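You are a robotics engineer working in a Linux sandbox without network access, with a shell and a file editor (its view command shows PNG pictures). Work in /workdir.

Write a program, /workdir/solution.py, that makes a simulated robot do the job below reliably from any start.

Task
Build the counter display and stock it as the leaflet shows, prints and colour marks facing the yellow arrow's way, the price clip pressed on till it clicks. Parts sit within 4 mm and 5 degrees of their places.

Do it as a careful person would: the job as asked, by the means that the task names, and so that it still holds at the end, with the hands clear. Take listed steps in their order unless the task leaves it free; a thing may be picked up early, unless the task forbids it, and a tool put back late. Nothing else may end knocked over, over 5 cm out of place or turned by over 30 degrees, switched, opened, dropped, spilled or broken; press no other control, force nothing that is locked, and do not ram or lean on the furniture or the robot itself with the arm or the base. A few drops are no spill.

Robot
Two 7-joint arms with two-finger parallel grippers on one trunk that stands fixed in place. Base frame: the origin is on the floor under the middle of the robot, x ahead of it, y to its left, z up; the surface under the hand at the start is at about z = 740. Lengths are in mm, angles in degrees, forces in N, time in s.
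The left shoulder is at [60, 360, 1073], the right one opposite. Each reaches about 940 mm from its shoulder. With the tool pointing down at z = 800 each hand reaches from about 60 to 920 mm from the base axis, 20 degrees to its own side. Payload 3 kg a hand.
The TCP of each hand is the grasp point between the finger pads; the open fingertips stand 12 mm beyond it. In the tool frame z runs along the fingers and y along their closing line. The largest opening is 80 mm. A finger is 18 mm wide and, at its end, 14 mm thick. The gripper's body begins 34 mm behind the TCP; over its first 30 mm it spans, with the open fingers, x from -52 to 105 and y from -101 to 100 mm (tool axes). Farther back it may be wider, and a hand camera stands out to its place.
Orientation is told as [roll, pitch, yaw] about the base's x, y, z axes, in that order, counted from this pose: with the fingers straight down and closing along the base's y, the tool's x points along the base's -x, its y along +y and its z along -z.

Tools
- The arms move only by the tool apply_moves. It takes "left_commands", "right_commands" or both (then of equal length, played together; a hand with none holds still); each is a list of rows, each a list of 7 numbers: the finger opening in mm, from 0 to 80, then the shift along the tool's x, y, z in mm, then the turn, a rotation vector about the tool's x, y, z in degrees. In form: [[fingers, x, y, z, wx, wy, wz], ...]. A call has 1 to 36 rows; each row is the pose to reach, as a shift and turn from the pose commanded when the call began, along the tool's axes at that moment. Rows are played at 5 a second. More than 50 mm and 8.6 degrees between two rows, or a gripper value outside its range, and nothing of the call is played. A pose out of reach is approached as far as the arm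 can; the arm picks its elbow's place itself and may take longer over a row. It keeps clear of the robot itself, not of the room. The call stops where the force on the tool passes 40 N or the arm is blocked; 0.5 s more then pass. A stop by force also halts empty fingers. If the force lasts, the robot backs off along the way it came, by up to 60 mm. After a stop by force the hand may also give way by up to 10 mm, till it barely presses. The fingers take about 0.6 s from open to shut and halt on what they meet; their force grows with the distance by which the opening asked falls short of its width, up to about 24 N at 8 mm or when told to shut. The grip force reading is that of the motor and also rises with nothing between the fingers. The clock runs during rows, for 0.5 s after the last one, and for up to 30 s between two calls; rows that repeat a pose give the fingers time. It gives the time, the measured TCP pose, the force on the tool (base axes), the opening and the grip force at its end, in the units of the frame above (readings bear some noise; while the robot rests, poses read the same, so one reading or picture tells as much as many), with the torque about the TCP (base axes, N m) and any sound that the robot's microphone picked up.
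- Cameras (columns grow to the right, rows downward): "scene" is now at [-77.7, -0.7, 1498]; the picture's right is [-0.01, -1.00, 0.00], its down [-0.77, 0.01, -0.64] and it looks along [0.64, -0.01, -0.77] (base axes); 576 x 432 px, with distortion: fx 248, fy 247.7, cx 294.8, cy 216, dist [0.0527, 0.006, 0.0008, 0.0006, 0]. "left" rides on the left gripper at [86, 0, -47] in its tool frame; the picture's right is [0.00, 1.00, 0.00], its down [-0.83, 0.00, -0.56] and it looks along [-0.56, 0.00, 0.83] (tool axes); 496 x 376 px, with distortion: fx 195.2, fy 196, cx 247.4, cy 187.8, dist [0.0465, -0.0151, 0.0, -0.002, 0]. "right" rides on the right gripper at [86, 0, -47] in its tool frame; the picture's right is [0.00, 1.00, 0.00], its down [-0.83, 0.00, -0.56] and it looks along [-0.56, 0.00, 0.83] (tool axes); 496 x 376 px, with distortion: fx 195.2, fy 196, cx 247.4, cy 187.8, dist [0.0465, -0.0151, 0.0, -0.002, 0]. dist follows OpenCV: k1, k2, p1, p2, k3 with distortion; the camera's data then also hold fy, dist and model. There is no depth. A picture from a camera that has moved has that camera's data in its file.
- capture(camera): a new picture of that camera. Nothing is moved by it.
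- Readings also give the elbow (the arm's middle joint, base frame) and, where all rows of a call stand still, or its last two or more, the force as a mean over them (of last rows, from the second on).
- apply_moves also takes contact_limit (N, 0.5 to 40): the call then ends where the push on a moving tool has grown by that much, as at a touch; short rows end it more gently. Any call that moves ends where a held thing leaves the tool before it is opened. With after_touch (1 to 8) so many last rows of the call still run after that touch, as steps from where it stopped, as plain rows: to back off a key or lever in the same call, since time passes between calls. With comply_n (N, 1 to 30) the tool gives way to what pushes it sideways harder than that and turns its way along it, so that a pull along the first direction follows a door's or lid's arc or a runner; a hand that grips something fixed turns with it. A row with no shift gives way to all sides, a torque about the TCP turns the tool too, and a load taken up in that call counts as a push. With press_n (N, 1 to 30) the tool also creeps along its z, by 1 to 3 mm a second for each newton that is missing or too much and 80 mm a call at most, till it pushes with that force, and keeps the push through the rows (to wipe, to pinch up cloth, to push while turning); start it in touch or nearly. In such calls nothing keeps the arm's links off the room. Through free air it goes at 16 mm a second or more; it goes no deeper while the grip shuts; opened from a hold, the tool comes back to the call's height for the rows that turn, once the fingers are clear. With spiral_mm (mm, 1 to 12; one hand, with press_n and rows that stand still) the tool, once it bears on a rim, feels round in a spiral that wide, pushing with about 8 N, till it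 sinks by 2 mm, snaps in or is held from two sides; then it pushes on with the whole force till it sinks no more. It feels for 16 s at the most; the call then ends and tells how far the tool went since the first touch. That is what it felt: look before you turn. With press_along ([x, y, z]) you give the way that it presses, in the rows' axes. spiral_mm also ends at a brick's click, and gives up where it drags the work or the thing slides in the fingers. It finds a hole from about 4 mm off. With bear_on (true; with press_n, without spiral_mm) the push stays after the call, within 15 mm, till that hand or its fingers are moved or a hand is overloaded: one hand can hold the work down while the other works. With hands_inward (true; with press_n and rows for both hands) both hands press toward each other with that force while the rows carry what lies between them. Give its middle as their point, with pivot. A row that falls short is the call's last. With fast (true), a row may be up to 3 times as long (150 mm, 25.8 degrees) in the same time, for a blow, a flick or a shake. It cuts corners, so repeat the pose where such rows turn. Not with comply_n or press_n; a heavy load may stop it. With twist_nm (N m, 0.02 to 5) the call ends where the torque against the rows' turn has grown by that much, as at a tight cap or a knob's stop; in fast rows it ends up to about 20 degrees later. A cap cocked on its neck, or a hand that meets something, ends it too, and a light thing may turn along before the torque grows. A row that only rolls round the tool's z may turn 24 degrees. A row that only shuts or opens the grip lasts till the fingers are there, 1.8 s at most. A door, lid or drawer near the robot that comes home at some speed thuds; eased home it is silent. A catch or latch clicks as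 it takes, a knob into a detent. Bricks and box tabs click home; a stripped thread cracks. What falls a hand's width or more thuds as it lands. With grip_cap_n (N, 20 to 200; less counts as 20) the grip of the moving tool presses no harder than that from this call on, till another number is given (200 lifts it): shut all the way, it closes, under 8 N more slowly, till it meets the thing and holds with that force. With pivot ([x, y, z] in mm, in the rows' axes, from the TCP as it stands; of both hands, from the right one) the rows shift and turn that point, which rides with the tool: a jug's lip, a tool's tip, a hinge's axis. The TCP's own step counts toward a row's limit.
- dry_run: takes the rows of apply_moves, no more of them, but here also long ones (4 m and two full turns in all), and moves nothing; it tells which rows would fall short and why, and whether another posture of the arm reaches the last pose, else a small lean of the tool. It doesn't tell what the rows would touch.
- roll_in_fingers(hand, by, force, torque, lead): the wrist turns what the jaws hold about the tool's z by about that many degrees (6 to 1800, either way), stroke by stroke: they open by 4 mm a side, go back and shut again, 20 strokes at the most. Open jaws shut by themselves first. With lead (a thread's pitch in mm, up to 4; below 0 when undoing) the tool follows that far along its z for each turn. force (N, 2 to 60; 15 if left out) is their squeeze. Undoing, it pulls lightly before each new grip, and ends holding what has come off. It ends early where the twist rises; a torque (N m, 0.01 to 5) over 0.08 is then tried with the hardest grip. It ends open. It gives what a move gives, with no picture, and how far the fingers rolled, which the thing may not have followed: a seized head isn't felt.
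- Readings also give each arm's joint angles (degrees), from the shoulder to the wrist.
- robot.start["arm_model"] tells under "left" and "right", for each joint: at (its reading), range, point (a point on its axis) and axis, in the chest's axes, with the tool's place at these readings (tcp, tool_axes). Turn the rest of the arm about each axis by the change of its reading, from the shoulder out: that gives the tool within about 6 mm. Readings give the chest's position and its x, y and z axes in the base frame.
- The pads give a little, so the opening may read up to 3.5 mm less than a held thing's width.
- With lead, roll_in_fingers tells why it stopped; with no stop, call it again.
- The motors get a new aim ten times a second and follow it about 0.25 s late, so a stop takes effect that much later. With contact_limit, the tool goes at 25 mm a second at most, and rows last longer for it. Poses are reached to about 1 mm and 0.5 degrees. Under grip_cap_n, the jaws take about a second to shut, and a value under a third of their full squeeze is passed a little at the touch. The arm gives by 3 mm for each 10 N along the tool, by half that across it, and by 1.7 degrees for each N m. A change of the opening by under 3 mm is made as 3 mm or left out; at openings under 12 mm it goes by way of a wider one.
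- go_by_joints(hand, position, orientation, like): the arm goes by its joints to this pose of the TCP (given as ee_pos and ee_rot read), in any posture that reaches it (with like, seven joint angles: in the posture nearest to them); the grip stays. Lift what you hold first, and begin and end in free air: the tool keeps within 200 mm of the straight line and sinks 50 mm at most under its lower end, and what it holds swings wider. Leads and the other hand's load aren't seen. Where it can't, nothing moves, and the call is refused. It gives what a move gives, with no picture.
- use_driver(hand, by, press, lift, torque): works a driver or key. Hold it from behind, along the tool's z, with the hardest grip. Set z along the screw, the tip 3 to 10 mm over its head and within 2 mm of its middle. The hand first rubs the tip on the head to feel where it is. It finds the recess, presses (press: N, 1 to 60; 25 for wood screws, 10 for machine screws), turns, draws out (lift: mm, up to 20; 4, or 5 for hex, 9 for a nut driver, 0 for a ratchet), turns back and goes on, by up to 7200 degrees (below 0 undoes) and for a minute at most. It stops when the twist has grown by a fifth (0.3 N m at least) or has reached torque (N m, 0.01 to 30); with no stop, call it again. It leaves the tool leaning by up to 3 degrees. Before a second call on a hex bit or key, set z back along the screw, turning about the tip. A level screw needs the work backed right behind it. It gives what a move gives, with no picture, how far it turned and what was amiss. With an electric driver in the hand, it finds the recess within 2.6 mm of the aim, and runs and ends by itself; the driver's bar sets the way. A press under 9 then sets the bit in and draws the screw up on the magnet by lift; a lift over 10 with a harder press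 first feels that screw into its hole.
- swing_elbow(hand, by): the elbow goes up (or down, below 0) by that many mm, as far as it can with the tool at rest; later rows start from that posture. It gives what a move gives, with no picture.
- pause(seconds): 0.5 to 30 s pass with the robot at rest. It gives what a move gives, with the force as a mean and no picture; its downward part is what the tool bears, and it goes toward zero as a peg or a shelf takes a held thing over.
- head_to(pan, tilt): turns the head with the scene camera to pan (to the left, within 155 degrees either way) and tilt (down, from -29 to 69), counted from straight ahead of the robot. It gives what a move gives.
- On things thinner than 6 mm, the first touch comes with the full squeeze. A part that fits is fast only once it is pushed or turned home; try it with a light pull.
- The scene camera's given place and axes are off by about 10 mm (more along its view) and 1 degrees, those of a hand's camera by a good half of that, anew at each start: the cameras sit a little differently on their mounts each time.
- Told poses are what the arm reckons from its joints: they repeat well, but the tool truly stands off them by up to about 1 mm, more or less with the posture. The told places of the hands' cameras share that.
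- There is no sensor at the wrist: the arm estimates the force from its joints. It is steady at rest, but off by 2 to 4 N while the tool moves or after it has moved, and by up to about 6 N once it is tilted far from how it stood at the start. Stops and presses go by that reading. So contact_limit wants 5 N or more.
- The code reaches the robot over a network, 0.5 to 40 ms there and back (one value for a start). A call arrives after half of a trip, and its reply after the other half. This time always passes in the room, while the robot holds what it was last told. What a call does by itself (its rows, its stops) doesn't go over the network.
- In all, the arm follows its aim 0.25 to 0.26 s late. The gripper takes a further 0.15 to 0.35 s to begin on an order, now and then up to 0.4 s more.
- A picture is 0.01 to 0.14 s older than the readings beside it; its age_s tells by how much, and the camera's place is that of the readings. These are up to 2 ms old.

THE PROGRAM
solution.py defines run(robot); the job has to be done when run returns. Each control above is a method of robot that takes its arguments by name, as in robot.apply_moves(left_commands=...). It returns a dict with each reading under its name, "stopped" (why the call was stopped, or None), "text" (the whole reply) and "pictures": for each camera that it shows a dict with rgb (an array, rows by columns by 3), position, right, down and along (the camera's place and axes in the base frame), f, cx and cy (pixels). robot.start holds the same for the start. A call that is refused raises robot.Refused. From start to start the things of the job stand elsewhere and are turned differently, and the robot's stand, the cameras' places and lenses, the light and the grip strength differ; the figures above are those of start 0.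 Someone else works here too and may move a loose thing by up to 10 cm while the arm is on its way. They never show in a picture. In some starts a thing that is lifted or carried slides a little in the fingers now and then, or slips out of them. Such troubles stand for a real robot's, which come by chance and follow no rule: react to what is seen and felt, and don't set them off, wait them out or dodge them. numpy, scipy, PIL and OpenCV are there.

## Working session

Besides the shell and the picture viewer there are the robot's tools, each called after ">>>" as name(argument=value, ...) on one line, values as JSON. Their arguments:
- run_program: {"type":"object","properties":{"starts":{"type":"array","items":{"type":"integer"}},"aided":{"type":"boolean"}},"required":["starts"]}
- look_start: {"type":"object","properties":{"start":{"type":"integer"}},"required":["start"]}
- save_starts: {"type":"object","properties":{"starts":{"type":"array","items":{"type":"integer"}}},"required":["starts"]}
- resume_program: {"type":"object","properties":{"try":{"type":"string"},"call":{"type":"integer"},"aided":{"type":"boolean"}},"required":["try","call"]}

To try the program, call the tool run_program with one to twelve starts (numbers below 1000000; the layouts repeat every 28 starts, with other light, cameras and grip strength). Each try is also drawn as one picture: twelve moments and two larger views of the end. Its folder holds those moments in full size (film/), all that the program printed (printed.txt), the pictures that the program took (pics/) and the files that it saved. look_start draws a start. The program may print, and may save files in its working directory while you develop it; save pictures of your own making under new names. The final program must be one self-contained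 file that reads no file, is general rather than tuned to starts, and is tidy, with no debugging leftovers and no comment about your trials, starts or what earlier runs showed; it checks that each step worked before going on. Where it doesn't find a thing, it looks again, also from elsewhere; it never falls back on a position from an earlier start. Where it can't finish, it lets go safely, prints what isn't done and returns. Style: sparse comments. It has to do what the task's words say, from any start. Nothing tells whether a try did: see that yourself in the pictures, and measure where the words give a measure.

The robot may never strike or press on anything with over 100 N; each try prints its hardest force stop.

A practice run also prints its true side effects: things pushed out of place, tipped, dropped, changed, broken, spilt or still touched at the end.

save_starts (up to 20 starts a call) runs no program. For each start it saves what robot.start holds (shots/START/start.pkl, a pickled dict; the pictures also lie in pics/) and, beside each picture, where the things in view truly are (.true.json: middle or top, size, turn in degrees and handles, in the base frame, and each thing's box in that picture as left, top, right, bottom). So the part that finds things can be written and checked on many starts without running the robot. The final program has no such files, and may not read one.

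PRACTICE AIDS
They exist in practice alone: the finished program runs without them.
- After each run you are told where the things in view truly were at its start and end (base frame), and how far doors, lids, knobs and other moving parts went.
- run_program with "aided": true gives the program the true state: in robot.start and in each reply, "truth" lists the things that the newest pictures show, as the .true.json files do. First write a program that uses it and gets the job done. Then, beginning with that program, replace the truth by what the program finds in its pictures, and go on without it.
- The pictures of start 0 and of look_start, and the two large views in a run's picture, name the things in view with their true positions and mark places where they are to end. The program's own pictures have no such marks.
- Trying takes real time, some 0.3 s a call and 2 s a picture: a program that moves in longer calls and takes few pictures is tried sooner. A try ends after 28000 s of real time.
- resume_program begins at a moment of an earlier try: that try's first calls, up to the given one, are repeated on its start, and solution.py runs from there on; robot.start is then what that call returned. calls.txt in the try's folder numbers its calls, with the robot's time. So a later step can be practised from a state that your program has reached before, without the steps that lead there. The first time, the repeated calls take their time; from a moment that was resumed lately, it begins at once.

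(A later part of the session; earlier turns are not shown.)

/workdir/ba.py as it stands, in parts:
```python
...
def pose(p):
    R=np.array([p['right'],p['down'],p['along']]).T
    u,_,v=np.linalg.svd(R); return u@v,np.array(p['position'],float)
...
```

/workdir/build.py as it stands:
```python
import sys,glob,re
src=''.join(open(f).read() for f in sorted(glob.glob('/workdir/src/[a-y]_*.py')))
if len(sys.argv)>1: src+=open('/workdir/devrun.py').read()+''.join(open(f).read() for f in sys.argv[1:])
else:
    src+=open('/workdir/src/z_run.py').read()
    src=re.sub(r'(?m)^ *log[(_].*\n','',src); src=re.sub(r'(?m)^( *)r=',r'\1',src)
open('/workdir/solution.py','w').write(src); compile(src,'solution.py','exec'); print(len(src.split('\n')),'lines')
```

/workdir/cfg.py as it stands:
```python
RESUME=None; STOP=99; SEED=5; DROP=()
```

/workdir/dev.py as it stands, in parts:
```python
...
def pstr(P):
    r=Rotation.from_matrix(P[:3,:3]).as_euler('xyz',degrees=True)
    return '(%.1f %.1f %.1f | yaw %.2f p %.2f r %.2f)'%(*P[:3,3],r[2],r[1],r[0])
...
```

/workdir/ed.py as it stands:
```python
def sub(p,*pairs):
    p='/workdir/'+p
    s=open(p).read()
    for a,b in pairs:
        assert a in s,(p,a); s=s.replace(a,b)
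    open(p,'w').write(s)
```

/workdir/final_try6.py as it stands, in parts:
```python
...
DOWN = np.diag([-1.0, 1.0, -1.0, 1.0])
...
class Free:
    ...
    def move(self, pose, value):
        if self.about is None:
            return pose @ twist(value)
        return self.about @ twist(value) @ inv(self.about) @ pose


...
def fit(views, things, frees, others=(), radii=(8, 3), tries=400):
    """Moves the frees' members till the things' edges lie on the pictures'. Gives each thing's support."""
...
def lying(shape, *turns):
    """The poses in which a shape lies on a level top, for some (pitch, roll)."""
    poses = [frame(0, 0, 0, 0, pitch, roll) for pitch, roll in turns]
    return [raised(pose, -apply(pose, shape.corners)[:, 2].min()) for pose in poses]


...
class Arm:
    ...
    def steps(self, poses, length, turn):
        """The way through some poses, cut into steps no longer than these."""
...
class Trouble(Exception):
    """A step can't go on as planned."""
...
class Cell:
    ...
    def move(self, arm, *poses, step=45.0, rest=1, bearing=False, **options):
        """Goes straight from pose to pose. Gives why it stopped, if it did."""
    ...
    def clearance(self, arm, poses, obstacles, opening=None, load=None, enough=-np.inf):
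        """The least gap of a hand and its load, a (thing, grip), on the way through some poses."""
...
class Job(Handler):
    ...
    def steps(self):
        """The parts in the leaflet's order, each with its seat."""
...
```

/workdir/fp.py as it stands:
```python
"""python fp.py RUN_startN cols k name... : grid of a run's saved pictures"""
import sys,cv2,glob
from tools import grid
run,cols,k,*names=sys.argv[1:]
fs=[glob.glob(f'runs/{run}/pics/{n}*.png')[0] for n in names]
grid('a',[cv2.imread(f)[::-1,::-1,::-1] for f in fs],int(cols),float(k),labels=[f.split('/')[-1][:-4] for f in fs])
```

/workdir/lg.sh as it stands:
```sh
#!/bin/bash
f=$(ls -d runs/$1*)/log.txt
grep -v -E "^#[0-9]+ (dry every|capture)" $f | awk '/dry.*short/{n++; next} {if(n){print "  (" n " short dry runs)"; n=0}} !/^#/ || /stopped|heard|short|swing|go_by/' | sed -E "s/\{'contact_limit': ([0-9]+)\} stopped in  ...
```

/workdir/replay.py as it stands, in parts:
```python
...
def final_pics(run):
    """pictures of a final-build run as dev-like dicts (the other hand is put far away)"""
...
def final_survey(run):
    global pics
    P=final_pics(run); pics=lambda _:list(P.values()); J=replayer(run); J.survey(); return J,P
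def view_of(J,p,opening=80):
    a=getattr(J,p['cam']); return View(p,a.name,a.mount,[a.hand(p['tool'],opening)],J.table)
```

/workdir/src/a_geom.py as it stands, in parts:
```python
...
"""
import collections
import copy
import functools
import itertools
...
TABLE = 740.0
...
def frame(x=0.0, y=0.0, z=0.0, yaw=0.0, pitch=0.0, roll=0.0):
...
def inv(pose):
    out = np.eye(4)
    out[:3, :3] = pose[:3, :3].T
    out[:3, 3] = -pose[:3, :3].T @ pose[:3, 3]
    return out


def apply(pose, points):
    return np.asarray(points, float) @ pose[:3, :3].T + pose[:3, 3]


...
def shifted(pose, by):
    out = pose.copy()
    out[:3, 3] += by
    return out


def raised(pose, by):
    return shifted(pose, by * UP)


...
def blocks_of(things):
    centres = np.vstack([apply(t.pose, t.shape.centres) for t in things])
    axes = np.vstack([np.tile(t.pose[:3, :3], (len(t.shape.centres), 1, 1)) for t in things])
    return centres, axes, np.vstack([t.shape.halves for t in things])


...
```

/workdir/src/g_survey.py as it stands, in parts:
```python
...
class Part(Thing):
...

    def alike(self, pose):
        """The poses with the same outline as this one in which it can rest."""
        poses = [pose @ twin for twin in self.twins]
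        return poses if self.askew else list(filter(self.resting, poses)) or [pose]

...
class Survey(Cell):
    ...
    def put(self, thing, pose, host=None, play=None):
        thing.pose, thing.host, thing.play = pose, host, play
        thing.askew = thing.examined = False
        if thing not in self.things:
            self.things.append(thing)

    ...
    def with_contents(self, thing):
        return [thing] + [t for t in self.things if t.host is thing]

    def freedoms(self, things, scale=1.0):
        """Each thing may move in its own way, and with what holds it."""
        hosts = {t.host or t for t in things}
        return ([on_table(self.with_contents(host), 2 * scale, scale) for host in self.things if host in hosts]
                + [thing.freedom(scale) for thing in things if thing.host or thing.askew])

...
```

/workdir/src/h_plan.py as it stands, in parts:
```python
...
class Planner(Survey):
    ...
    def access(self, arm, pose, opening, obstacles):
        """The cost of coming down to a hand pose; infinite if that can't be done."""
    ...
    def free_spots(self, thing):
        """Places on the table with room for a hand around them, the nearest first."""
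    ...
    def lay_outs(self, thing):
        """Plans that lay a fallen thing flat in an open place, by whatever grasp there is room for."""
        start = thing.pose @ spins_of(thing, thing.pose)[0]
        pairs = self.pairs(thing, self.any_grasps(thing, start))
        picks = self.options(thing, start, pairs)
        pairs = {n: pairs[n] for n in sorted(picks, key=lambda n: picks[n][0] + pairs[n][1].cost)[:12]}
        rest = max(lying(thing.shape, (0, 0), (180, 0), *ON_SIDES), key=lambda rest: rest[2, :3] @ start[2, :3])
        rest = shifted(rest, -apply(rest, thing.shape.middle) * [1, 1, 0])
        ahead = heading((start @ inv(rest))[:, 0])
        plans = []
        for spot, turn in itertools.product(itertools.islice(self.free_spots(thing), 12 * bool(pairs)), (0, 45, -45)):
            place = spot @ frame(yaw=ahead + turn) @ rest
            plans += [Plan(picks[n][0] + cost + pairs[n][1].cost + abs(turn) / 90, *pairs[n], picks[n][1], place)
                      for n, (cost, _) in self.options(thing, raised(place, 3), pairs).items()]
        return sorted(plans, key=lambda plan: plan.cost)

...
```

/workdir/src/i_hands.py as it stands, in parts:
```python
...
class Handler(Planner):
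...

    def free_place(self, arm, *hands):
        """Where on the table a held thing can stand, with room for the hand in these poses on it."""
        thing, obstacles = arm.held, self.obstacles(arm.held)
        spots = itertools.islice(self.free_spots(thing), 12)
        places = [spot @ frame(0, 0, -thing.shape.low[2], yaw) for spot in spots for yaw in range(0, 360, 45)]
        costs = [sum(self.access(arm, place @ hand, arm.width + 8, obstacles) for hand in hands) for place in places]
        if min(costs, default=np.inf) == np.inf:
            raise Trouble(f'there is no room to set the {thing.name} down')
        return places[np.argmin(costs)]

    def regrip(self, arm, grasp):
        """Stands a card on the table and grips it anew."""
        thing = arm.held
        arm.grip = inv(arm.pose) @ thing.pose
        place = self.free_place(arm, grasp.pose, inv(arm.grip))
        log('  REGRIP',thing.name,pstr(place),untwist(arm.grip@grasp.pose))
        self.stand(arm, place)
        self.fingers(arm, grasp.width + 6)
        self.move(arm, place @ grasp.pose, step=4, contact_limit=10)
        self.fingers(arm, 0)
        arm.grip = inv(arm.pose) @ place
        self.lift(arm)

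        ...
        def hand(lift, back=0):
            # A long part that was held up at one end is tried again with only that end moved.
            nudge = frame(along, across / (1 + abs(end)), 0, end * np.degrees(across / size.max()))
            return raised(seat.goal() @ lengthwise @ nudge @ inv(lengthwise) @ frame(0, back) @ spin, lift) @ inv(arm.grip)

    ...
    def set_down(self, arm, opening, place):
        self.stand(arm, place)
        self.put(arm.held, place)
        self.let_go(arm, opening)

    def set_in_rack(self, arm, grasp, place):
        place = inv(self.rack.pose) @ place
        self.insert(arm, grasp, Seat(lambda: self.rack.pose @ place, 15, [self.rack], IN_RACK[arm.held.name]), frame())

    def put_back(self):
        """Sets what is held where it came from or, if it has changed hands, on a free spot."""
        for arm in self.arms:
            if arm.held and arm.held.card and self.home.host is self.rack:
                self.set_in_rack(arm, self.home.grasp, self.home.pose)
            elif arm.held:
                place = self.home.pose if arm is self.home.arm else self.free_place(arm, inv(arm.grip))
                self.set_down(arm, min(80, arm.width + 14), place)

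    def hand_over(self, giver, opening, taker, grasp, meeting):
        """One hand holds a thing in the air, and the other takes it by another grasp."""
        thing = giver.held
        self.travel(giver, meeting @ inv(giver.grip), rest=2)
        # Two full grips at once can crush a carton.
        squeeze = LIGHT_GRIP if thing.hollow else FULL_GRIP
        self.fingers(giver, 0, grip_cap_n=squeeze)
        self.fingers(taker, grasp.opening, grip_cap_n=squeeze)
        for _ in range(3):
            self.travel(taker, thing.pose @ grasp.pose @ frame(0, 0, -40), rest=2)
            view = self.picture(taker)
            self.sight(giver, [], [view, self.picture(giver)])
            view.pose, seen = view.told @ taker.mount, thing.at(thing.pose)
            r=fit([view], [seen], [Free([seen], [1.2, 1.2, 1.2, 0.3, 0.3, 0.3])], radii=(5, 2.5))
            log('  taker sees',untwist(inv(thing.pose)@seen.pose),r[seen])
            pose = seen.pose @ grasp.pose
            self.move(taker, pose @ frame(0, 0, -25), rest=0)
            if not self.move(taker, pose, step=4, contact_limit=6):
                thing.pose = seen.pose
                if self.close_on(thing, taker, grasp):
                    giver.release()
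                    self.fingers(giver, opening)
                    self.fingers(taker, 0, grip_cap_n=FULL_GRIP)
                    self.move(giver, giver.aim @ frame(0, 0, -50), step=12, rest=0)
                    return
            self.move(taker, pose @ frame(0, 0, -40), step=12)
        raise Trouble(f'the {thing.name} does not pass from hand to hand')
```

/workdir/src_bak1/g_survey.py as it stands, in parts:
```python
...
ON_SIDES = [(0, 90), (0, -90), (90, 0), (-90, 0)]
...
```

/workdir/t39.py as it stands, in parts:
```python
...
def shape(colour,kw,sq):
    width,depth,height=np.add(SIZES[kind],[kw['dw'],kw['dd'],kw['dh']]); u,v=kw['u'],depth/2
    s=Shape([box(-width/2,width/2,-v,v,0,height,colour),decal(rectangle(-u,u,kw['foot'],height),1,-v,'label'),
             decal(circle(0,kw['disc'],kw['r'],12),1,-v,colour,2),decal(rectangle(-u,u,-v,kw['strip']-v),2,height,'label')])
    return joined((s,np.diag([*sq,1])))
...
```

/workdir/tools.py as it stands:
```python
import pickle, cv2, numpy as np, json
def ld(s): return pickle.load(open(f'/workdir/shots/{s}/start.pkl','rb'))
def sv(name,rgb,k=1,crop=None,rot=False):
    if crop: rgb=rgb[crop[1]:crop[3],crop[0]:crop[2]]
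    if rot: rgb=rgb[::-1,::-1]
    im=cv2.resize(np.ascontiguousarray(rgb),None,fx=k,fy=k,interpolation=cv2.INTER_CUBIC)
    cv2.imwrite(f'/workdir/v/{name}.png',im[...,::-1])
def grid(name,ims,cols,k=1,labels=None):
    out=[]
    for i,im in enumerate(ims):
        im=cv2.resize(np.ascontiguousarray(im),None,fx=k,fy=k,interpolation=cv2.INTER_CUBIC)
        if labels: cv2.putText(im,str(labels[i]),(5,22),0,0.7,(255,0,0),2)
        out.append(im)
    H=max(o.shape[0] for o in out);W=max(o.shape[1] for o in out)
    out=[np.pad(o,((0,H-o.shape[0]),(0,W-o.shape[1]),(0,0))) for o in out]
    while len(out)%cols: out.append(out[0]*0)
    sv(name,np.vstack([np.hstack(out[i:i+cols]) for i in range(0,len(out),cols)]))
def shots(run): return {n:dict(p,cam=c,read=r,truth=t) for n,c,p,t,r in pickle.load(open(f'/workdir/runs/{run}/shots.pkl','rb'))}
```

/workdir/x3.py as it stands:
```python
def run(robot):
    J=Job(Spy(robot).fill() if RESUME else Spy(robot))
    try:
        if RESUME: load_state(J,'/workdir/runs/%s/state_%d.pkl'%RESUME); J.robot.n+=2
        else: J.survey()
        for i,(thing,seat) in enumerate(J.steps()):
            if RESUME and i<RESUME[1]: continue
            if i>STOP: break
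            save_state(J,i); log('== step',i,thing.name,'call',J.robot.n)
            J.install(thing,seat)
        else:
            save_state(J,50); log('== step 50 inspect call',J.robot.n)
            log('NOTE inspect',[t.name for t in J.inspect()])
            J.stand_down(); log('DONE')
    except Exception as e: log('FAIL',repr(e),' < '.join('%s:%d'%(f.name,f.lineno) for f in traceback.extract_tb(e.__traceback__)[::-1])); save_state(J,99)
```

View /workdir/runs/068_start276/film.png

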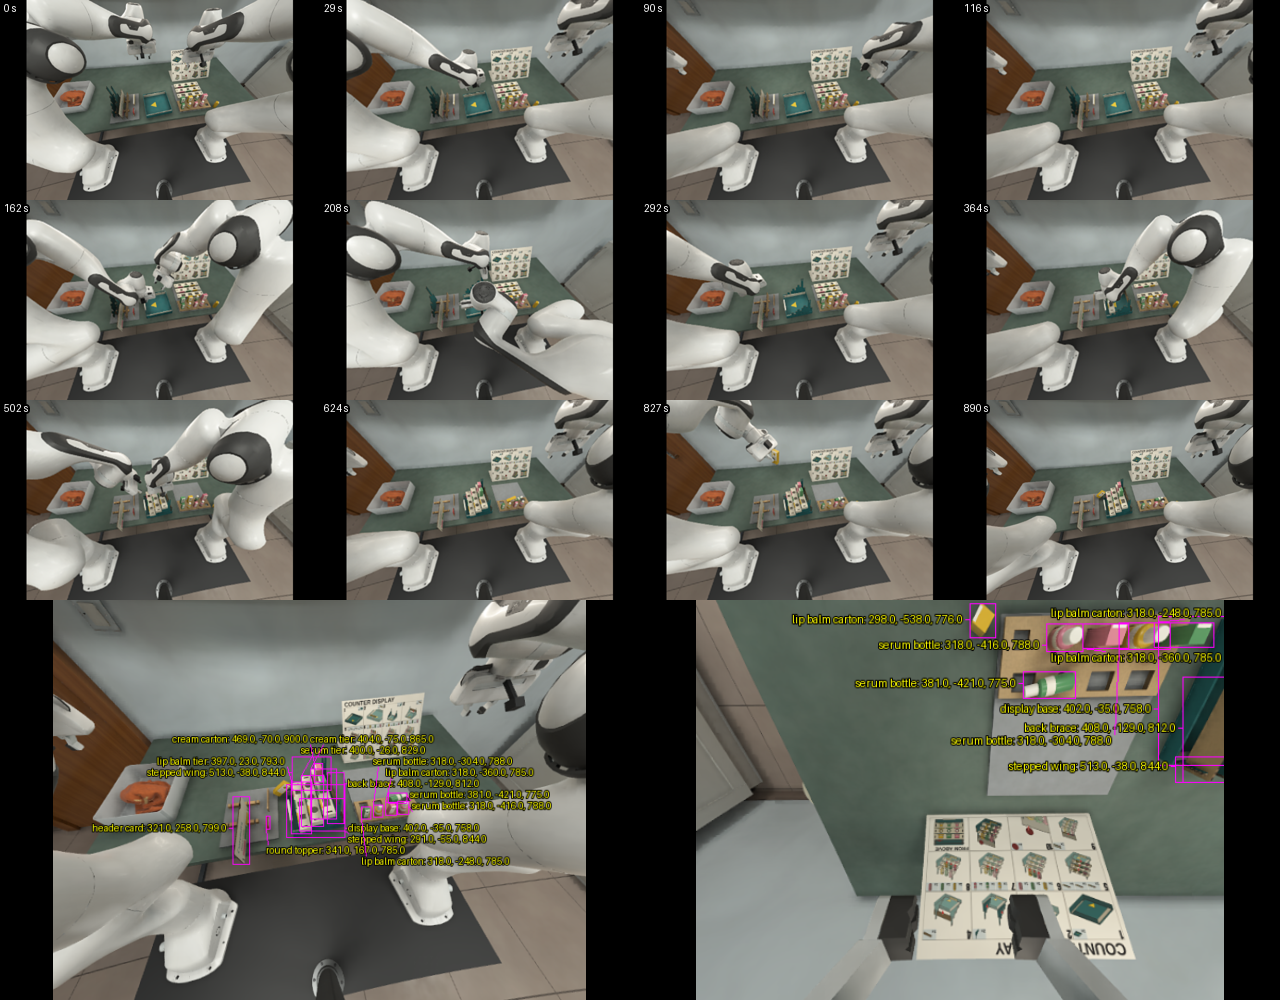

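```bash
cd /workdir; sed -n '380,486p' runs/068_start276/calls.txt | awk '{printf "%s %s %s | ", $1,$2,substr($4,1,5)} END{print ""}'; ls runs/068_start276/pics | grep png | sort -n | tail -22 | tr '\n' ' '; ls runs/068_start276 | head; cat replay.py | head -60
```

```text
380 629.7 captu | 381 634.1 dry_r | 382 639.4 apply | 383 641.9 apply | 384 641.9 captu | 385 647.7 dry_r | 386 653.0 apply | 387 655.6 apply | 388 655.6 captu | 389 661.5 dry_r | 390 664.4 apply | 391 664.4 captu | 392 664.5 dry_r | 393 667.0 apply | 394 667.1 captu | 395 670.9 dry_r | 396 673.0 apply | 397 673.0 captu | 398 673.8 dry_r | 399 678.3 apply | 400 678.3 captu | 401 681.4 dry_r | 402 685.7 apply | 403 687.0 apply | 404 687.0 captu | 405 687.3 dry_r | 406 691.6 apply | 407 691.6 captu | 408 695.2 dry_r | 409 698.9 apply | 410 698.9 captu | 411 704.1 dry_r | 412 708.0 apply | 413 708.0 captu | 414 714.5 dry_r | 415 716.2 apply | 416 716.3 captu | 417 723.2 dry_r | 418 729.6 apply | 419 732.3 apply | 420 732.3 captu | 421 741.6 dry_r | 422 746.3 apply | 423 748.4 apply | 424 748.8 dry_r | 425 750.1 apply | 426 750.3 dry_r | 427 758.0 apply | 428 758.0 dry_r | 429 759.6 apply | 430 759.6 captu | 431 760.6 apply | 432 764.2 apply | 433 765.3 apply | 434 766.6 apply | 435 766.7 dry_r | 436 771.7 apply | 437 773.1 apply | 438 775.6 apply | 439 775.6 dry_r | 440 779.9 apply | 441 779.9 captu | 442 780.0 captu | 443 784.6 apply | 444 786.8 apply | 445 788.3 apply | 446 788.3 dry_r | 447 789.4 apply | 448 789.4 captu | 449 789.5 captu | 450 791.1 apply | 451 792.3 apply | 452 793.4 apply | 453 793.4 dry_r | 454 794.5 apply | 455 794.6 captu | 456 794.6 captu | 457 796.0 apply | 458 797.2 apply | 459 798.3 apply | 460 801.1 dry_r | 461 806.8 apply | 462 806.8 dry_r | 463 810.3 apply | 464 815.6 go_by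 | 465 817.8 swing | 466 819.2 dry_r | 467 822.8 apply | 468 823.9 pause | 469 823.9 dry_r | 470 827.5 apply | 471 827.5 dry_r | 472 831.0 apply | 473 836.1 swing | 474 842.4 swing | 475 848.9 swing | 476 855.3 swing | 477 865.9 apply | 478 873.6 apply | 479 878.0 apply | 480 879.0 pause | 481 880.3 apply | 482 881.7 apply | 483 882.8 apply | 484 882.8 dry_r | 485 889.7 apply | 
408_left.png 421_right.png 424_right.png 428_right.png 432_right.png 436_right.png 439_right.png 442_right.png 445_right.png 449_right.png 452_right.png 456_right.png 459_right.png 462_right.png 466_right.png 477_left.png 488_right.png 489_left.png 496_right.png 497_left.png 503_right.png 504_left.png calls.txt
film
film.png
pics
printed.txt
solution.py
from dev import *
class Stop(Exception): pass
def replayer(run):
    P=pics(run); st=dict(ld(int(run.split('start')[1])%28)); st.update(P[0]['read']); J=Job(Fake(st)); it=iter(P)
    def picture(arm):
        p=next(it); assert p['cam']==arm.name,(p['cam'],arm.name)
        for a in J.arms: a.read(p['read'])
        o=J.other(arm); return View(p,arm.name,arm.mount,[arm.hand(),o.hand(),o.forearm(o.joints)],J.table)
    J.picture=picture; J.move=J.travel=J.aim_at=lambda *a,**k:None
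    return J
def final_pics(run):
    """pictures of a final-build run as dev-like dicts (the other hand is put far away)"""
    s0=ld(0); out={}
    for f in sorted(glob.glob(f'/workdir/runs/{run}/pics/*.json')):
        n,cam=f.split('/')[-1][:-5].split('_')[:2]
        if cam not in('left','right') or n=='000': continue
        p=json.load(open(f)); p['rgb']=cv2.imread(f[:-5]+'.png')[...,::-1].copy(); p['cam']=cam
        T=camera_pose(p)@inv(inv(tpose(s0,cam))@camera_pose(s0['pictures'][cam])); o='left' if cam=='right' else 'right'
        r={k:v for k,v in s0.items() if k not in('pictures',)}; r[cam+'_ee_pos']=T[:3,3]; r[cam+'_ee_rot']=Rotation.from_matrix((T@DOWN)[:3,:3]).as_euler('xyz',degrees=True); r[o+'_ee_pos']=[300,900*(1 if o=='left' else -1),1400]
        p['read']=r; p['tool']=T; out[int(n)]=p
    return out
def final_survey(run):
    global pics
    P=final_pics(run); pics=lambda _:list(P.values()); J=replayer(run); J.survey(); return J,P
def view_of(J,p,opening=80):
    a=getattr(J,p['cam']); return View(p,a.name,a.mount,[a.hand(p['tool'],opening)],J.table)
```

```bash
cd /workdir && python fp.py 068_start276 4 0.75 462_ 466_ 477_ 488_ 489_ 496_ 497_ 503_ 504_ 452_ 456_ 459_; cat > t95.py <<'E'
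from replay import *
P=final_pics('068_start276')
for n in sorted(P)[-10:]: print(n,P[n]['cam'],pstr(P[n]['tool']@DOWN))
E
python t95.py
```

```text
459 right (402.4 -324.3 843.8 | yaw 45.12 p 23.99 r 0.08)
462 right (413.3 -337.9 843.6 | yaw 15.07 p 24.22 r 0.02)
466 right (419.5 -336.1 841.0 | yaw -165.09 p -26.02 r -0.05)
477 left (377.9 -336.2 838.8 | yaw -86.88 p 0.14 r -0.16)
488 right (580.0 -80.7 1087.0 | yaw -90.26 p 40.63 r -0.44)
489 left (580.5 -8.2 1047.6 | yaw -89.94 p -40.27 r -0.38)
496 right (580.4 -54.9 1113.9 | yaw -90.02 p 19.97 r -0.22)
497 left (580.4 -7.7 1046.5 | yaw -89.95 p -40.62 r -0.38)
503 right (581.0 -37.3 1116.6 | yaw -89.82 p 10.47 r -0.76)
504 left (581.0 -6.3 1044.7 | yaw -89.71 p -42.00 r -0.56)
```

View /workdir/v/a.png

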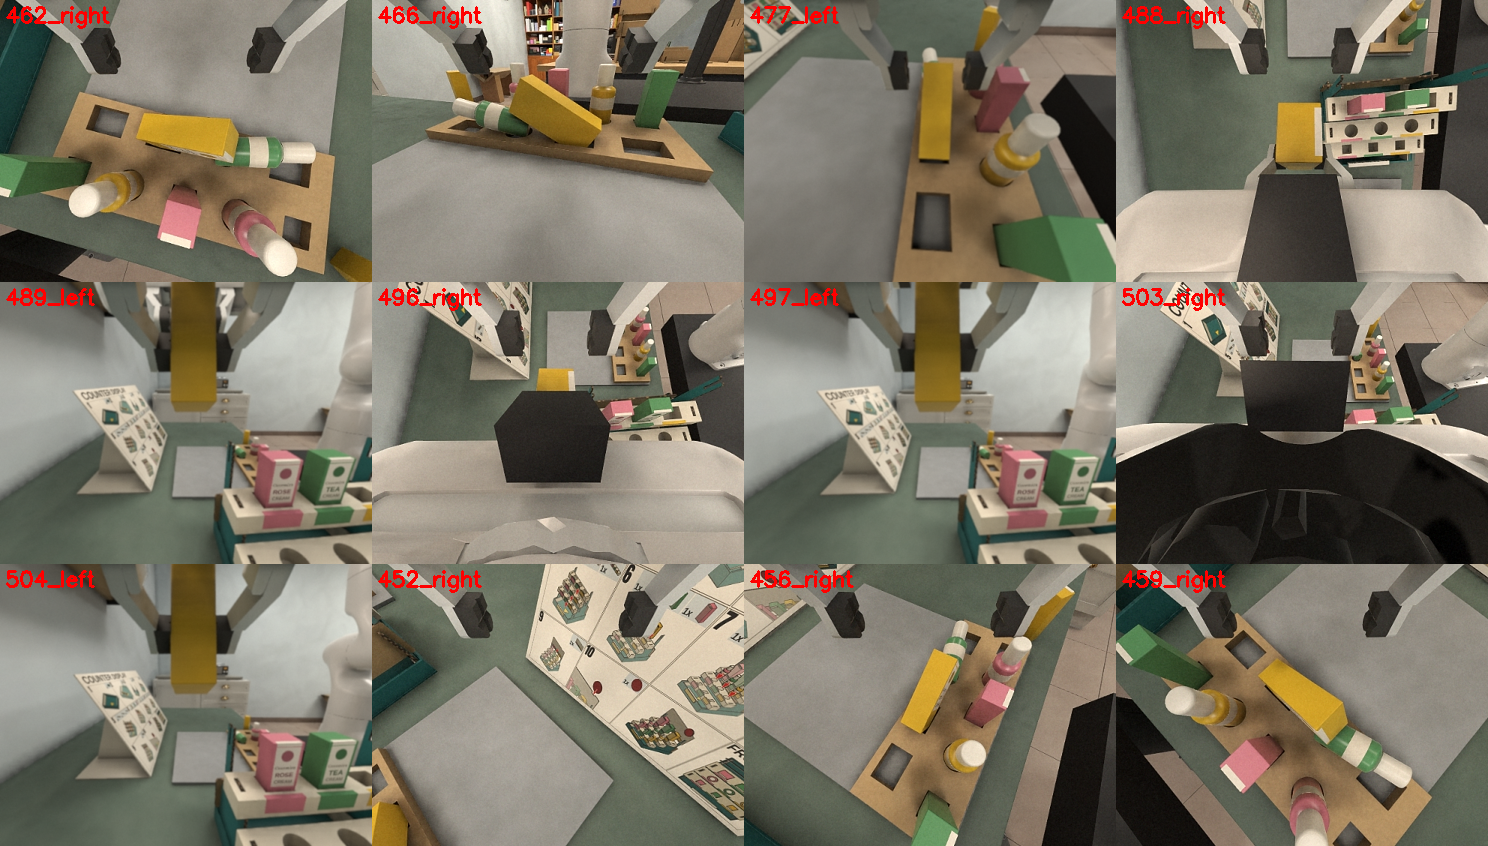

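```bash
cd /workdir && cat devstate.py xa.py; grep -n -A14 "^def lying" src/*.py; grep -n "ON_SIDES =" src/*.py; grep -n "self.home\|Home" src/*.py
```

```text
import os,traceback
def save_state(J,tag):
    st=dict(bench=J.bench.pose,table=J.table,n=J.robot.n,np=J.robot.np,things=[(t.name,t.pose,t.host and t.host.name,t.play,t.sure,t.askew) for t in J.things],arms=[(a.mount,a.camera,a.asked,a.aim,a.moves) for a in J.arms],
            last={k:v for k,v in J.robot.last.items() if k not in('pictures','truth')},model=J.robot.start['arm_model'],held=[(a.held and a.held.name,a.grip,getattr(a,'width',0)) for a in J.arms],
            over=[(v.image,v.pose) for v in getattr(J,'overviews',[])])
    _pk.dump(st,open('state_%s.pkl'%tag,'wb'))
def load_state(J,path):
    st=_pk.load(open(path,'rb'))
    for n,p,h,pl,*su in st['things']: J.put(J.part[n],p,h and J.part[h],pl); J.part[n].sure,J.part[n].askew=(su+[False,False])[:2]
    L=J.part['leaflet']
    if L.pose[2,2]>.99: L.pose=L.pose@frame(0,0,5,roll=-30.7)
    for a,s in zip(J.arms,st['arms']): a.mount,a.camera,a.asked,a.aim,a.moves=s
    J.robot.n=st['n']; J.overviews=[]; J.bench.pose=frame(*J.tray.pose[:2,3]-[228,0],TABLE); J.table=ConvexHull(np.maximum(st["table"].points,[J.tray.pose[0,3]-208,-np.inf]))
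    for a,(im,p) in zip(J.arms,st['over']):
        v=View(J.robot.start['pictures'][a.name],a.name,np.eye(4),[],J.table); v.image,v.pose=im,p; J.overviews.append(v)

_sight=Job.sight
def _sight2(J,arm,hosts,views):
    d=dict(np=J.robot.np,nv=len(views),cams=[v.camera for v in views],arm=arm.name,held=arm.held.name,hosts=[h.name for h in hosts],grip=arm.grip,poses=[a.pose for a in J.arms],joints=[a.joints for a in J.arms],
        things=[(t.name,t.pose,t.host and t.host.name,t.play) for t in J.things],shape=(arm.held.shape.high-arm.held.shape.low)/(arm.held.usual.high-arm.held.usual.low))
    r=_sight(J,arm,hosts,views); d['after']={t.name:t.pose for t in J.things}
    _pk.dump(d,open('sight_%03d.pkl'%d['np'],'wb')); return r
Job.sight=_sight2
_load=load_state
def load_state(J,path):
    _load(J,path)
    for a in J.arms: a.aim=a.pose; a.asked=round(a.opening)
src/d_search.py:8:def lying(shape, *turns):
src/d_search.py-9-    """The poses in which a shape lies on a level top, for some (pitch, roll)."""
src/d_search.py-10-    poses = [frame(0, 0, 0, 0, pitch, roll) for pitch, roll in turns]
src/d_search.py-11-    return [raised(pose, -apply(pose, shape.corners)[:, 2].min()) for pose in poses]
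src/d_search.py-12-
src/d_search.py-13-
src/d_search.py-14-def spread_out(points, count):
src/d_search.py-15-    """The numbers of about so many points that stand for all of them."""
src/d_search.py-16-    middles = kmeans2(points, min(int(count) + 2, len(points)), minit='++', seed=0)[0]
src/d_search.py-17-    return np.linalg.norm(points - middles[:, None], axis=2).argmin(1)
src/d_search.py-18-
src/d_search.py-19-
src/d_search.py-20-@functools.cache
src/d_search.py-21-def surface(shape):
src/d_search.py-22-    """Points that stand for a shape's outside: place, normal times area, and material."""
--
src/h_plan.py:45:def lying_grasps(face_up):
src/h_plan.py-46-    """Ways to hold the price clip by its width: by its whole face, or by the lip on its back."""
src/h_plan.py-47-    side, width = (frame(0, 2.3, -11.5, roll=90), 23) if face_up else (frame(0, -1.2, -7.25, roll=-90), 14.5)
src/h_plan.py-48-    return [Grasp(side @ tool(x, 0, tip_depth(lean), yaw, lean), width, width + 8, (lean / 25) ** 2 + (46 - abs(x)) / 15,
src/h_plan.py-49-                  not face_up) for x in (-46, 46, -36, 36) for yaw in (0, 180) for lean in LEANS[:5]]
src/h_plan.py-50-
src/h_plan.py-51-
src/h_plan.py-52-def pressing_grasps(thing):
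src/h_plan.py-53-    """Ways to set both fingertips on a lying thing, one behind the other along its length."""
src/h_plan.py-54-    middle = apply(thing.pose, {'clip': [0, 0, -7.25], 'wing': [0, 20, 45]}.get(thing.name[-4:], thing.shape.middle))
src/h_plan.py-55-    top = inv(thing.pose) @ frame(*middle[:2], middle[2] + 2 if thing.card else thing.corners[:, 2].max(), thing.bearing)
src/h_plan.py-56-    turns = range(-75, 91, 15) if thing.card or thing.name == 'topper' else (0, 3, -3, 6, -6, 10, -10)
src/h_plan.py-57-    xs = [x for x in (0, -15, 15, -30, 30) if abs(x) < thing.shape.radius - 26]
src/h_plan.py-58-    return [Grasp(top @ tool(x, 0, 0, yaw + turn, lean) @ frame(9 * np.sign(lean), 0, -12), 24, 24,
src/h_plan.py-59-                  (lean / 25) ** 2 + abs(x) / 30 + min(abs(turn), 10) / 20)
src/d_search.py:5:ON_SIDES = [(0, 90), (0, -90), (90, 0), (-90, 0)]
src/i_hands.py:6:Home = collections.namedtuple('Home', 'pose host arm grasp')
src/i_hands.py:81:        self.home = Home(thing.pose, host, arm, grasp)
src/i_hands.py:319:            if arm.held and arm.held.card and self.home.host is self.rack:
src/i_hands.py:320:                self.set_in_rack(arm, self.home.grasp, self.home.pose)
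src/i_hands.py:322:                place = self.home.pose if arm is self.home.arm else self.free_place(arm, inv(arm.grip))
src/j_job.py:254:                if hold and troubles % 2 == 0 and (self.home.host is self.rack if thing.card else not seat.hook):
```

```bash
cd /workdir && python - <<'E'
from ed import sub
sub('src/i_hands.py',('''    def free_place(self, arm, *hands):
        """Where on the table a held thing can stand, with room for the hand in these poses on it."""
        thing, obstacles = arm.held, self.obstacles(arm.held)
        spots = itertools.islice(self.free_spots(thing), 12)
        places = [spot @ frame(0, 0, -thing.shape.low[2], yaw) for spot in spots for yaw in range(0, 360, 45)]
        costs = [sum(self.access(arm, place @ hand, arm.width + 8, obstacles) for hand in hands) for place in places]
''','''    def free_place(self, arm, rests, *hands):
        """Where on the table a held thing can stand or lie in one of some rests, with room for the hand in these poses."""
        thing, obstacles = arm.held, self.obstacles(arm.held)
        spots = itertools.islice(self.free_spots(thing), 12)
        rests = [thing.centred(rest) for rest in lying(thing.shape, (0, 0)) + rests]
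        places = [spot @ frame(yaw=yaw) @ rest for spot in spots for yaw in range(0, 360, 45) for rest in rests]
        costs = [sum(self.access(arm, raised(place, 3) @ hand, arm.width + 8, obstacles) for hand in hands)
                 for place in places]
'''),
("place = self.free_place(arm, grasp.pose, inv(arm.grip))","place = self.free_place(arm, [], grasp.pose, inv(arm.grip))"),
('''        """Sets what is held where it came from or, if it has changed hands, on a free spot."""
        for arm in self.arms:
            if arm.held and arm.held.card and self.home.host is self.rack:
                self.set_in_rack(arm, self.home.grasp, self.home.pose)
            elif arm.held:
                place = self.home.pose if arm is self.home.arm else self.free_place(arm, inv(arm.grip))
                self.set_down(arm, min(80, arm.width + 14), place)
''','''        """Sets what is held where it stood or, if it had fallen or can't go back, on a free spot."""
        for arm in (arm for arm in self.arms if arm.held):
            home, opening = self.home, min(80, arm.width + 14)
            if arm.held.card and home.host is self.rack:
                self.set_in_rack(arm, home.grasp, home.pose)
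            elif arm is home.arm and home.pose[2, 2] > 0.99:
                with contextlib.suppress(Trouble):
                    self.set_down(arm, opening, home.pose)
            if arm.held:
                self.set_down(arm, opening, self.free_place(arm, arm.held.rests, inv(arm.grip)))
'''),
('''            pose = seen.pose @ grasp.pose
            self.move(taker, pose @ frame(0, 0, -25), rest=0)
''','''            pose = seen.pose @ grasp.pose
            if self.clearance(taker, [pose @ frame(0, 0, -40), pose], blocks_of([giver.hand()])) < 0:
                raise Trouble(f'the {thing.name} has turned in the fingers')
            self.move(taker, pose @ frame(0, 0, -25), rest=0)
'''))
sub('src/g_survey.py',('''    def alike(self, pose):
''','''    def centred(self, pose):
        return shifted(pose, -apply(pose, self.shape.middle) * [1, 1, 0])

    def alike(self, pose):
'''))
sub('src/h_plan.py',('''        rest = max(lying(thing.shape, (0, 0), (180, 0), *ON_SIDES), key=lambda rest: rest[2, :3] @ start[2, :3])
        rest = shifted(rest, -apply(rest, thing.shape.middle) * [1, 1, 0])
''','''        rests = lying(thing.shape, (0, 0), (180, 0), *ON_SIDES)
        rest = thing.centred(max(rests, key=lambda rest: rest[2, :3] @ start[2, :3]))
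'''))
sub('src/a_geom.py',("import collections\n","import collections\nimport contextlib\n"))
E
cat > t96.py <<'E'
from replay import *
run='068_start276'
J,P=final_survey(run)
J.base.pose=frame(402,-35,TABLE,-175.7)@frame(0,0,0) if False else J.base.pose
print(pstr(J.base.pose),pstr(J.header.pose))
for i,(t,s) in enumerate(J.steps()):
    if i>8: break
    J.put(t,s.goal(),s.hosts[0],s.play)
J.header.pose=J.rack.pose@frame(-100)
vs=[view_of(J,P[n]) for n in sorted(P) if 380<n<430]
parts=J.with_contents(J.base)
for r in ((14,6),(6,3)): sup=fit(vs,parts,J.freedoms(parts),J.things,r)
print(pstr(J.base.pose),J.base.middle,{t.name:round(float(s[0]),2) for t,s in sup.items()})
st=dict(bench=J.bench.pose,table=J.table,n=0,np=0,things=[(t.name,t.pose,t.host and t.host.name,t.play,t.sure,t.askew) for t in J.things],
  arms=[(a.mount,a.camera,a.asked,a.aim,a.moves) for a in J.arms],last={},held=[],over=[(v.image,v.pose) for v in J.overviews])
pickle.dump(st,open(f'runs/{run}/state_9.pkl','wb'))
E
python t96.py; sed -n '355,381p' runs/068_start276/calls.txt | awk '{printf "%s %s %s | ", $1,$2,substr($4,1,5)} END{print ""}'
```

```text
(404.5 -34.0 740.0 | yaw -175.75 p 0.00 r 0.00) (420.1 256.1 749.0 | yaw -0.03 p -0.00 r -0.80)
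(401.1 -34.9 740.0 | yaw -175.91 p 0.00 r 0.00) [401.13 -34.92 758.  ] {'base': 0.49, 'brace': 0.49, 'near wing': 0.44, 'far wing': 0.45, 'cream tier': 0.64, 'lip balm tier': 0.66, 'serum tier': 0.76, 'clip': 0.83, 'pink cream': 0.59, 'green cream': 0.45}
355 595.2 apply | 356 596.6 apply | 357 597.7 apply | 358 597.7 captu | 359 599.3 dry_r | 360 603.6 apply | 361 603.7 dry_r | 362 604.6 apply | 363 604.6 dry_r | 364 609.5 apply | 365 609.6 captu | 366 610.6 apply | 367 614.2 apply | 368 615.5 apply | 369 616.8 apply | 370 616.8 dry_r | 371 618.1 apply | 372 619.1 pause | 373 619.2 dry_r | 374 624.2 apply | 375 624.3 dry_r | 376 626.6 apply | 377 626.6 captu | 378 626.8 dry_r | 379 629.7 apply | 380 629.7 captu | 381 634.1 dry_r | 
```

```bash
cd /workdir && echo "RESUME=('068_start276',9); STOP=11; SEED=5; DROP=()" > cfg.py; python build.py cfg.py devstate.py xa.py x3.py
```

```text
2879 lines
```

>>> resume_program(try="068_start276", call=374)

```text
start 276: the program ran to its end; ended at 1265 s after 361 calls; force stops 0; side effects: cd pack22 is still touched; picture: runs/069_start276/film.png
truly, at the start (base frame, mm): display base middle [405.0, -34.0, 758.0], turned -176.0 degrees; stepped wing middle [421.0, 326.0, 849.0], turned -90.0 degrees; stepped wing middle [421.0, 293.0, 849.0], turned -90.0 degrees; back brace middle [420.0, 222.0, 777.0], turned 0.0 degrees; header card middle [420.0, 257.0, 799.0], turned 0.0 degrees; round topper middle [340.0, 167.0, 785.0], turned 0.0 degrees; lip balm tier middle [512.0, -360.0, 762.0], turned -90.0 degrees; lip balm carton middle [318.0, -360.0, 785.0], turned -90.0 degrees; lip balm carton middle [318.0, -248.0, 785.0], turned -90.0 degrees; lip balm carton middle [298.0, -538.0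, 776.0], turned -33.0 degrees; serum tier middle [578.0, -360.0, 762.0], turned -90.0 degrees; serum bottle middle [318.0, -416.0, 788.0], turned -90.0 degrees; serum bottle middle [376.0, -393.0, 788.0], turned -90.0 degrees; serum bottle middle [318.0, -304.0, 788.0], turned -90.0 degrees; cream tier middle [446.0, -360.0, 762.0], turned -90.0 degrees; cream carton middle [376.0, -459.0, 791.0], turned -90.0 degrees
truly, at the end (base frame, mm): display base middle [402.0, -35.0, 758.0], turned -176.0 degrees; stepped wing middle [291.0, -55.0, 844.0], turned -176.0 degrees; stepped wing middle [513.0, -38.0, 844.0], turned -176.0 degrees; back brace middle [409.0, -129.0, 812.0], turned -176.0 degrees; header card middle [321.0, 258.0, 799.0], turned 0.0 degrees; round topper middle [341.0, 167.0, 785.0], turned 0.0 degrees; lip balm tier middle [397.0, 23.0, 793.0], turned -176.0 degrees; lip balm carton middle [318.0, -360.0, 785.0], turned -90.0 degrees; lip balm carton middle [318.0, -248.0, 785.0], turned -90.0 degrees; lip balm carton middle [298.0, -538.0, 776.0], turned -33.0 degrees; serum tier middle [400.0, -26.0, 829.0], turned -175.0 degrees; serum bottle middle [318.0, -416.0, 788.0], turned -90.0 degrees; serum bottle middle [382.0, -421.0, 775.0], turned -164.0 degrees; serum bottle middle [318.0, -304.0, 788.0], turned -90.0 degrees; cream tier middle [404.0, -75.0, 865.0], turned -175.0 degrees; cream carton middle [469.0, -69.0, 900.0], turned -175.0 degrees
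Looking again, as the yellow cream is not where it was.
Trying again, as the yellow cream does not pass from hand to hand.
Trying again, as the yellow cream does not pass from hand to hand.
Trying again, as the yellow cream does not pass from hand to hand.
Trying again, as the yellow cream does not pass from hand to hand.
```

```bash
cd /workdir && ./lg.sh 069_start276 210 | grep -v "cross\|search\|turns\|tumbled" | cut -c1-200 | head -90
```

```text
== step 9 yellow cream call 2
 plan yellow cream left 2.9 (0.0 0.0 73.0 | 0.0 -9.0 0.0) of 59
 recheck yellow cream 0.13 [0.4 0.8 0. 0. 0. 0. ]
 MOVED the yellow cream is not where it was
 found yellow cream 681 0.73 0.54 (375.1 -304.1 766.9 | 0.0 -90.0 97.6) 
 found yellow cream 563 0.68 0.52 (376.1 -304.4 766.9 | 0.0 90.0 86.4) 
 found yellow cream 870 0.48 0.48 (372.1 -303.7 775.2 | 10.6 -18.1 57.0) askew
 found yellow cream 660 0.53 0.35 (375.9 -303.7 766.9 | 0.0 90.0 85.8) 
 found yellow cream 887 0.75 0.39 (376.3 -304.5 766.9 | 0.0 90.0 85.0) 
 found yellow cream 1306 0.65 0.38 (375.2 -304.3 766.9 | 0.0 -90.0 99.6) 
 found yellow cream 1665 0.62 0.36 (389.4 -387.5 766.9 | 0.0 90.0 -99.5) 
 found yellow cream 1609 0.55 0.35 (376.8 -304.6 766.9 | 0.0 90.0 87.2) 
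#66 go_by r t770 n0 [429.8, -569.8, 1139.9] [0.0, -0.1, -0.2] w 79.7 F [1.4, 0.3, 0.3] {'hand': 'right'} 
 plan yellow cream left 7.0 (-22.5 0.0 31.3 | 0.0 -90.0 0.0) of 8
 recheck yellow cream 0.43 [ 0. -0.2 0.2 0.7 0. -0. ]
 held still -0.00 0.00 0.00 slid -0.05 0.00 0.00 [ 0. 0. 0. 0. -0. -0.]
 sight yellow cream [ 0. 0. 0. 0. -0. -0.] yellow 0.00/0
 taker sees [0. 0. 0. 0. 0. 0.] (np.float64(0.0), 0)
 held still -0.00 0.00 0.00 slid -0.05 0.00 0.00 [ 0. -0. 0. 0. 0. -0.]
 sight yellow cream [ 0. -0. 0. 0. 0. -0.] yellow 0.00/0
 taker sees [0. 0. 0. 0. 0. 0.] (np.float64(0.0), 0)
 held still -0.00 0.00 0.00 slid -0.05 0.00 0.00 [0. 0. 0. 0. 0. 0.]
 sight yellow cream [0. 0. 0. 0. 0. 0.] yellow 0.00/0
 taker sees [0. 0. 0. 0. 0. 0.] (np.float64(0.0), 0)
 TROUBLE the yellow cream does not pass from hand to hand
 held still -0.00 0.00 0.00 slid -0.05 0.00 0.00 [ 0. 0. 0. 0. -0. -0.]
 sight yellow cream [ 0. 0. 0. 0. -0. -0.] yellow 0.00/0
#114 apply l t854 n12 [657.2, 46.8, 780.0] [-135.0, 0.0, 0.0] w 25.9 F [0.4, 1.3, 1.4] cl6 STOP row 9
 set down yellow cream left 0.1
 found yellow cream 2179 0.67 0.62 (674.5 65.0 757.9 | 0.0 90.0 134.9) 
 found yellow cream 4391 0.70 0.59 (675.1 65.4 757.9 | 0.0 90.0 134.8) 
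 plan yellow cream left 3.0 (-14.0 -0.0 8.4 | -180.0 -75.0 180.0) of 8
 recheck yellow cream 0.63 [ 0. -0.3 0.8 0.1 0. -0. ]
 held still -0.27 -0.27 0.00 slid -0.27 -0.18 0.00 [10.6 -0. 8.8 -0. 0.1 0. ]
 sight yellow cream [ 0. -0. 0. 0. 0. 0.] yellow 0.00/67
 taker sees [ 0.1 -0.1 -0. 0. 0. 0. ] (np.float64(0.0020531373261264275), 67)
 held still -0.26 -0.26 0.00 slid -0.28 -0.20 0.00 [ 7.5 0. 4.3 -0. -0.2 -0. ]
 sight yellow cream [-0. 0. 0. -0. -0. -0.] yellow 0.00/65
 taker sees [-0. 0. 0. -0. -0. -0.] (np.float64(0.0010760245134469862), 65)
 held still -0.26 -0.27 0.00 slid -0.29 -0.20 0.00 [ 7. -0. 9.8 0. -0. -0. ]
 sight yellow cream [ 0. -0. -0. -0. -0. 0.] yellow 0.00/70
 taker sees [-0. -0. -0. 0. -0. 0.] (np.float64(0.0019488794773549318), 70)
 TROUBLE the yellow cream does not pass from hand to hand
 held still -0.00 0.00 0.00 slid -0.05 0.00 0.00 [ 0. 0. 0. 0. -0. -0.]
 sight yellow cream [ 0. 0. 0. 0. -0. -0.] yellow 0.00/0
#174 apply l t945 n13 [633.8, 63.8, 772.1] [-134.9, -15.0, -0.1] w 25.6 F [-0.5, 1.1, 0.2] cl6 STOP row 8
 set down yellow cream left 0.2
 found yellow cream 1816 0.53 0.57 (640.7 70.7 757.9 | 0.0 90.0 134.5) 
 found yellow cream 3823 0.57 0.55 (641.1 71.0 757.9 | 0.0 90.0 134.4) 
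 plan yellow cream left 2.7 (-12.0 0.0 10.0 | 0.0 -90.0 0.0) of 8
 recheck yellow cream 0.67 [ 0. -0.5 0.1 -0. 0. 0. ]
 held still -0.18 -0.18 0.00 slid 0.06 0.29 0.01 [12.1 -0. 14.5 0. 18.2 0. ]
 sight yellow cream [-0. 0. -0. 0. 0. 0.] yellow 0.00/6
 taker sees [-0. 0. 0. -0. -0. -0.] (np.float64(0.00034039090640165364), 6)
 held still -0.21 -0.21 0.00 slid 0.06 0.29 0.01 [13.2 -0. 13.9 0. 19. 0. ]
 sight yellow cream [ 0. -0. 0.1 -0. -0. -0. ] yellow 0.01/7
 taker sees [ 0.3 -0.1 -0. 0. 0. 0. ] (np.float64(0.007673035012069669), 7)
 held still -0.17 -0.17 0.01 slid 0.07 0.30 0.01 [11.1 -0. 14.6 -0. 17.1 -0. ]
 sight yellow cream [ 0. -0. 0. -0. 0. 0.] yellow 0.01/6
 taker sees [ 0.1 -0.1 -0. 0. 0. 0. ] (np.float64(0.007643830858234745), 6)
 TROUBLE the yellow cream does not pass from hand to hand
 held still -0.00 0.00 0.00 slid -0.05 0.00 0.00 [ 0. 0. 0. 0. 0. -0.]
 sight yellow cream [ 0. 0. 0. 0. 0. -0.] yellow 0.00/0
#236 apply l t1050 n12 [632.8, 62.5, 769.1] [-135.2, -0.3, -0.1] w 25.9 F [0.1, 0.2, 1.6] cl6 STOP row 8
 set down yellow cream left -0.2
 found yellow cream 1760 0.54 0.55 (639.3 69.4 757.9 | 0.0 90.0 135.1) 
 found yellow cream 3980 0.59 0.56 (639.8 69.4 757.9 | 0.0 90.0 135.1) 
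 plan yellow cream left 2.7 (-12.0 0.0 10.0 | 0.0 -90.0 0.0) of 8
 recheck yellow cream 0.65 [ 0. -0.2 0.2 0.1 0. 0. ]
 held still -0.13 -0.13 0.00 slid 0.14 0.38 0.01 [12.3 0.1 14. -0. 18.4 0. ]
 sight yellow cream [-0. 0. -0. -0. 0. -0.] yellow 0.00/5
 taker sees [0. 0. 0. 0. 0. 0.] (np.float64(0.0), 5)
 held still -0.12 -0.12 0.00 slid 0.21 0.45 0.01 [12.4 0. 14.4 0. 18.3 0. ]
 sight yellow cream [-0. 0. -0. 0. 0. 0.] yellow 0.00/5
 taker sees [-0. 0. 0. -0. -0. -0.] (np.float64(0.00032907210935635445), 5)
 held still -0.14 -0.14 0.00 slid 0.13 0.37 0.01 [12.2 0. 14.5 0. 18.2 0. ]
 sight yellow cream [ 0. -0. 0. -0. -0. -0.] yellow 0.00/6
 taker sees [ 0. -0. -0. 0. 0. 0.] (np.float64(0.0006235815981720226), 6)
 TROUBLE the yellow cream does not pass from hand to hand
 held still -0.00 0.00 0.00 slid -0.05 0.00 0.00 [ 0. 0. 0. -0. 0. -0.]
 sight yellow cream [ 0. 0. 0. -0. 0. -0.] yellow 0.00/0
#298 apply l t1154 n13 [632.7, 62.4, 769.9] [-134.9, -0.1, 0.0] w 25.9 F [0.8, 0.2, 2.6] cl6 STOP row 8
 set down yellow cream left -0.0
 found yellow cream 1774 0.54 0.55 (639.4 69.6 757.9 | 0.0 90.0 135.0) 
 found yellow cream 3807 0.58 0.55 (639.9 69.6 757.9 | 0.0 90.0 134.9) 
 WORK FREE right [ 756.6 -18.9 1111.5] [-90.3 54.7 -0.3] [18.8 25. ] [ 27.3 35.1 -16.1 74.5 67.7 70.9 80.8]
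 WORK FREE right [ 722.5 -23.6 1143.7] [-104.2 64.8 -2.8] [25. 25.] [ 29.5 21.4 -13.9 94. 80.1 58. 76.6]
 WORK FREE right [ 665.9 -44. 1183.7] [-112.5 64.6 -2.5] [25. 25.] [ 33.1 5.9 -12.9 109.7 80.2 45.5 79.4]
#321 go_by r t1200 n0 [430.5, -569.5, 1140.0] [0.0, -0.1, 0.0] w 40.0 F [-0.2, 0.1, -0.9] {'hand': 'right'} 
 plan yellow cream left 2.7 (-12.0 0.0 10.0 | 0.0 -90.0 0.0) of 8
```

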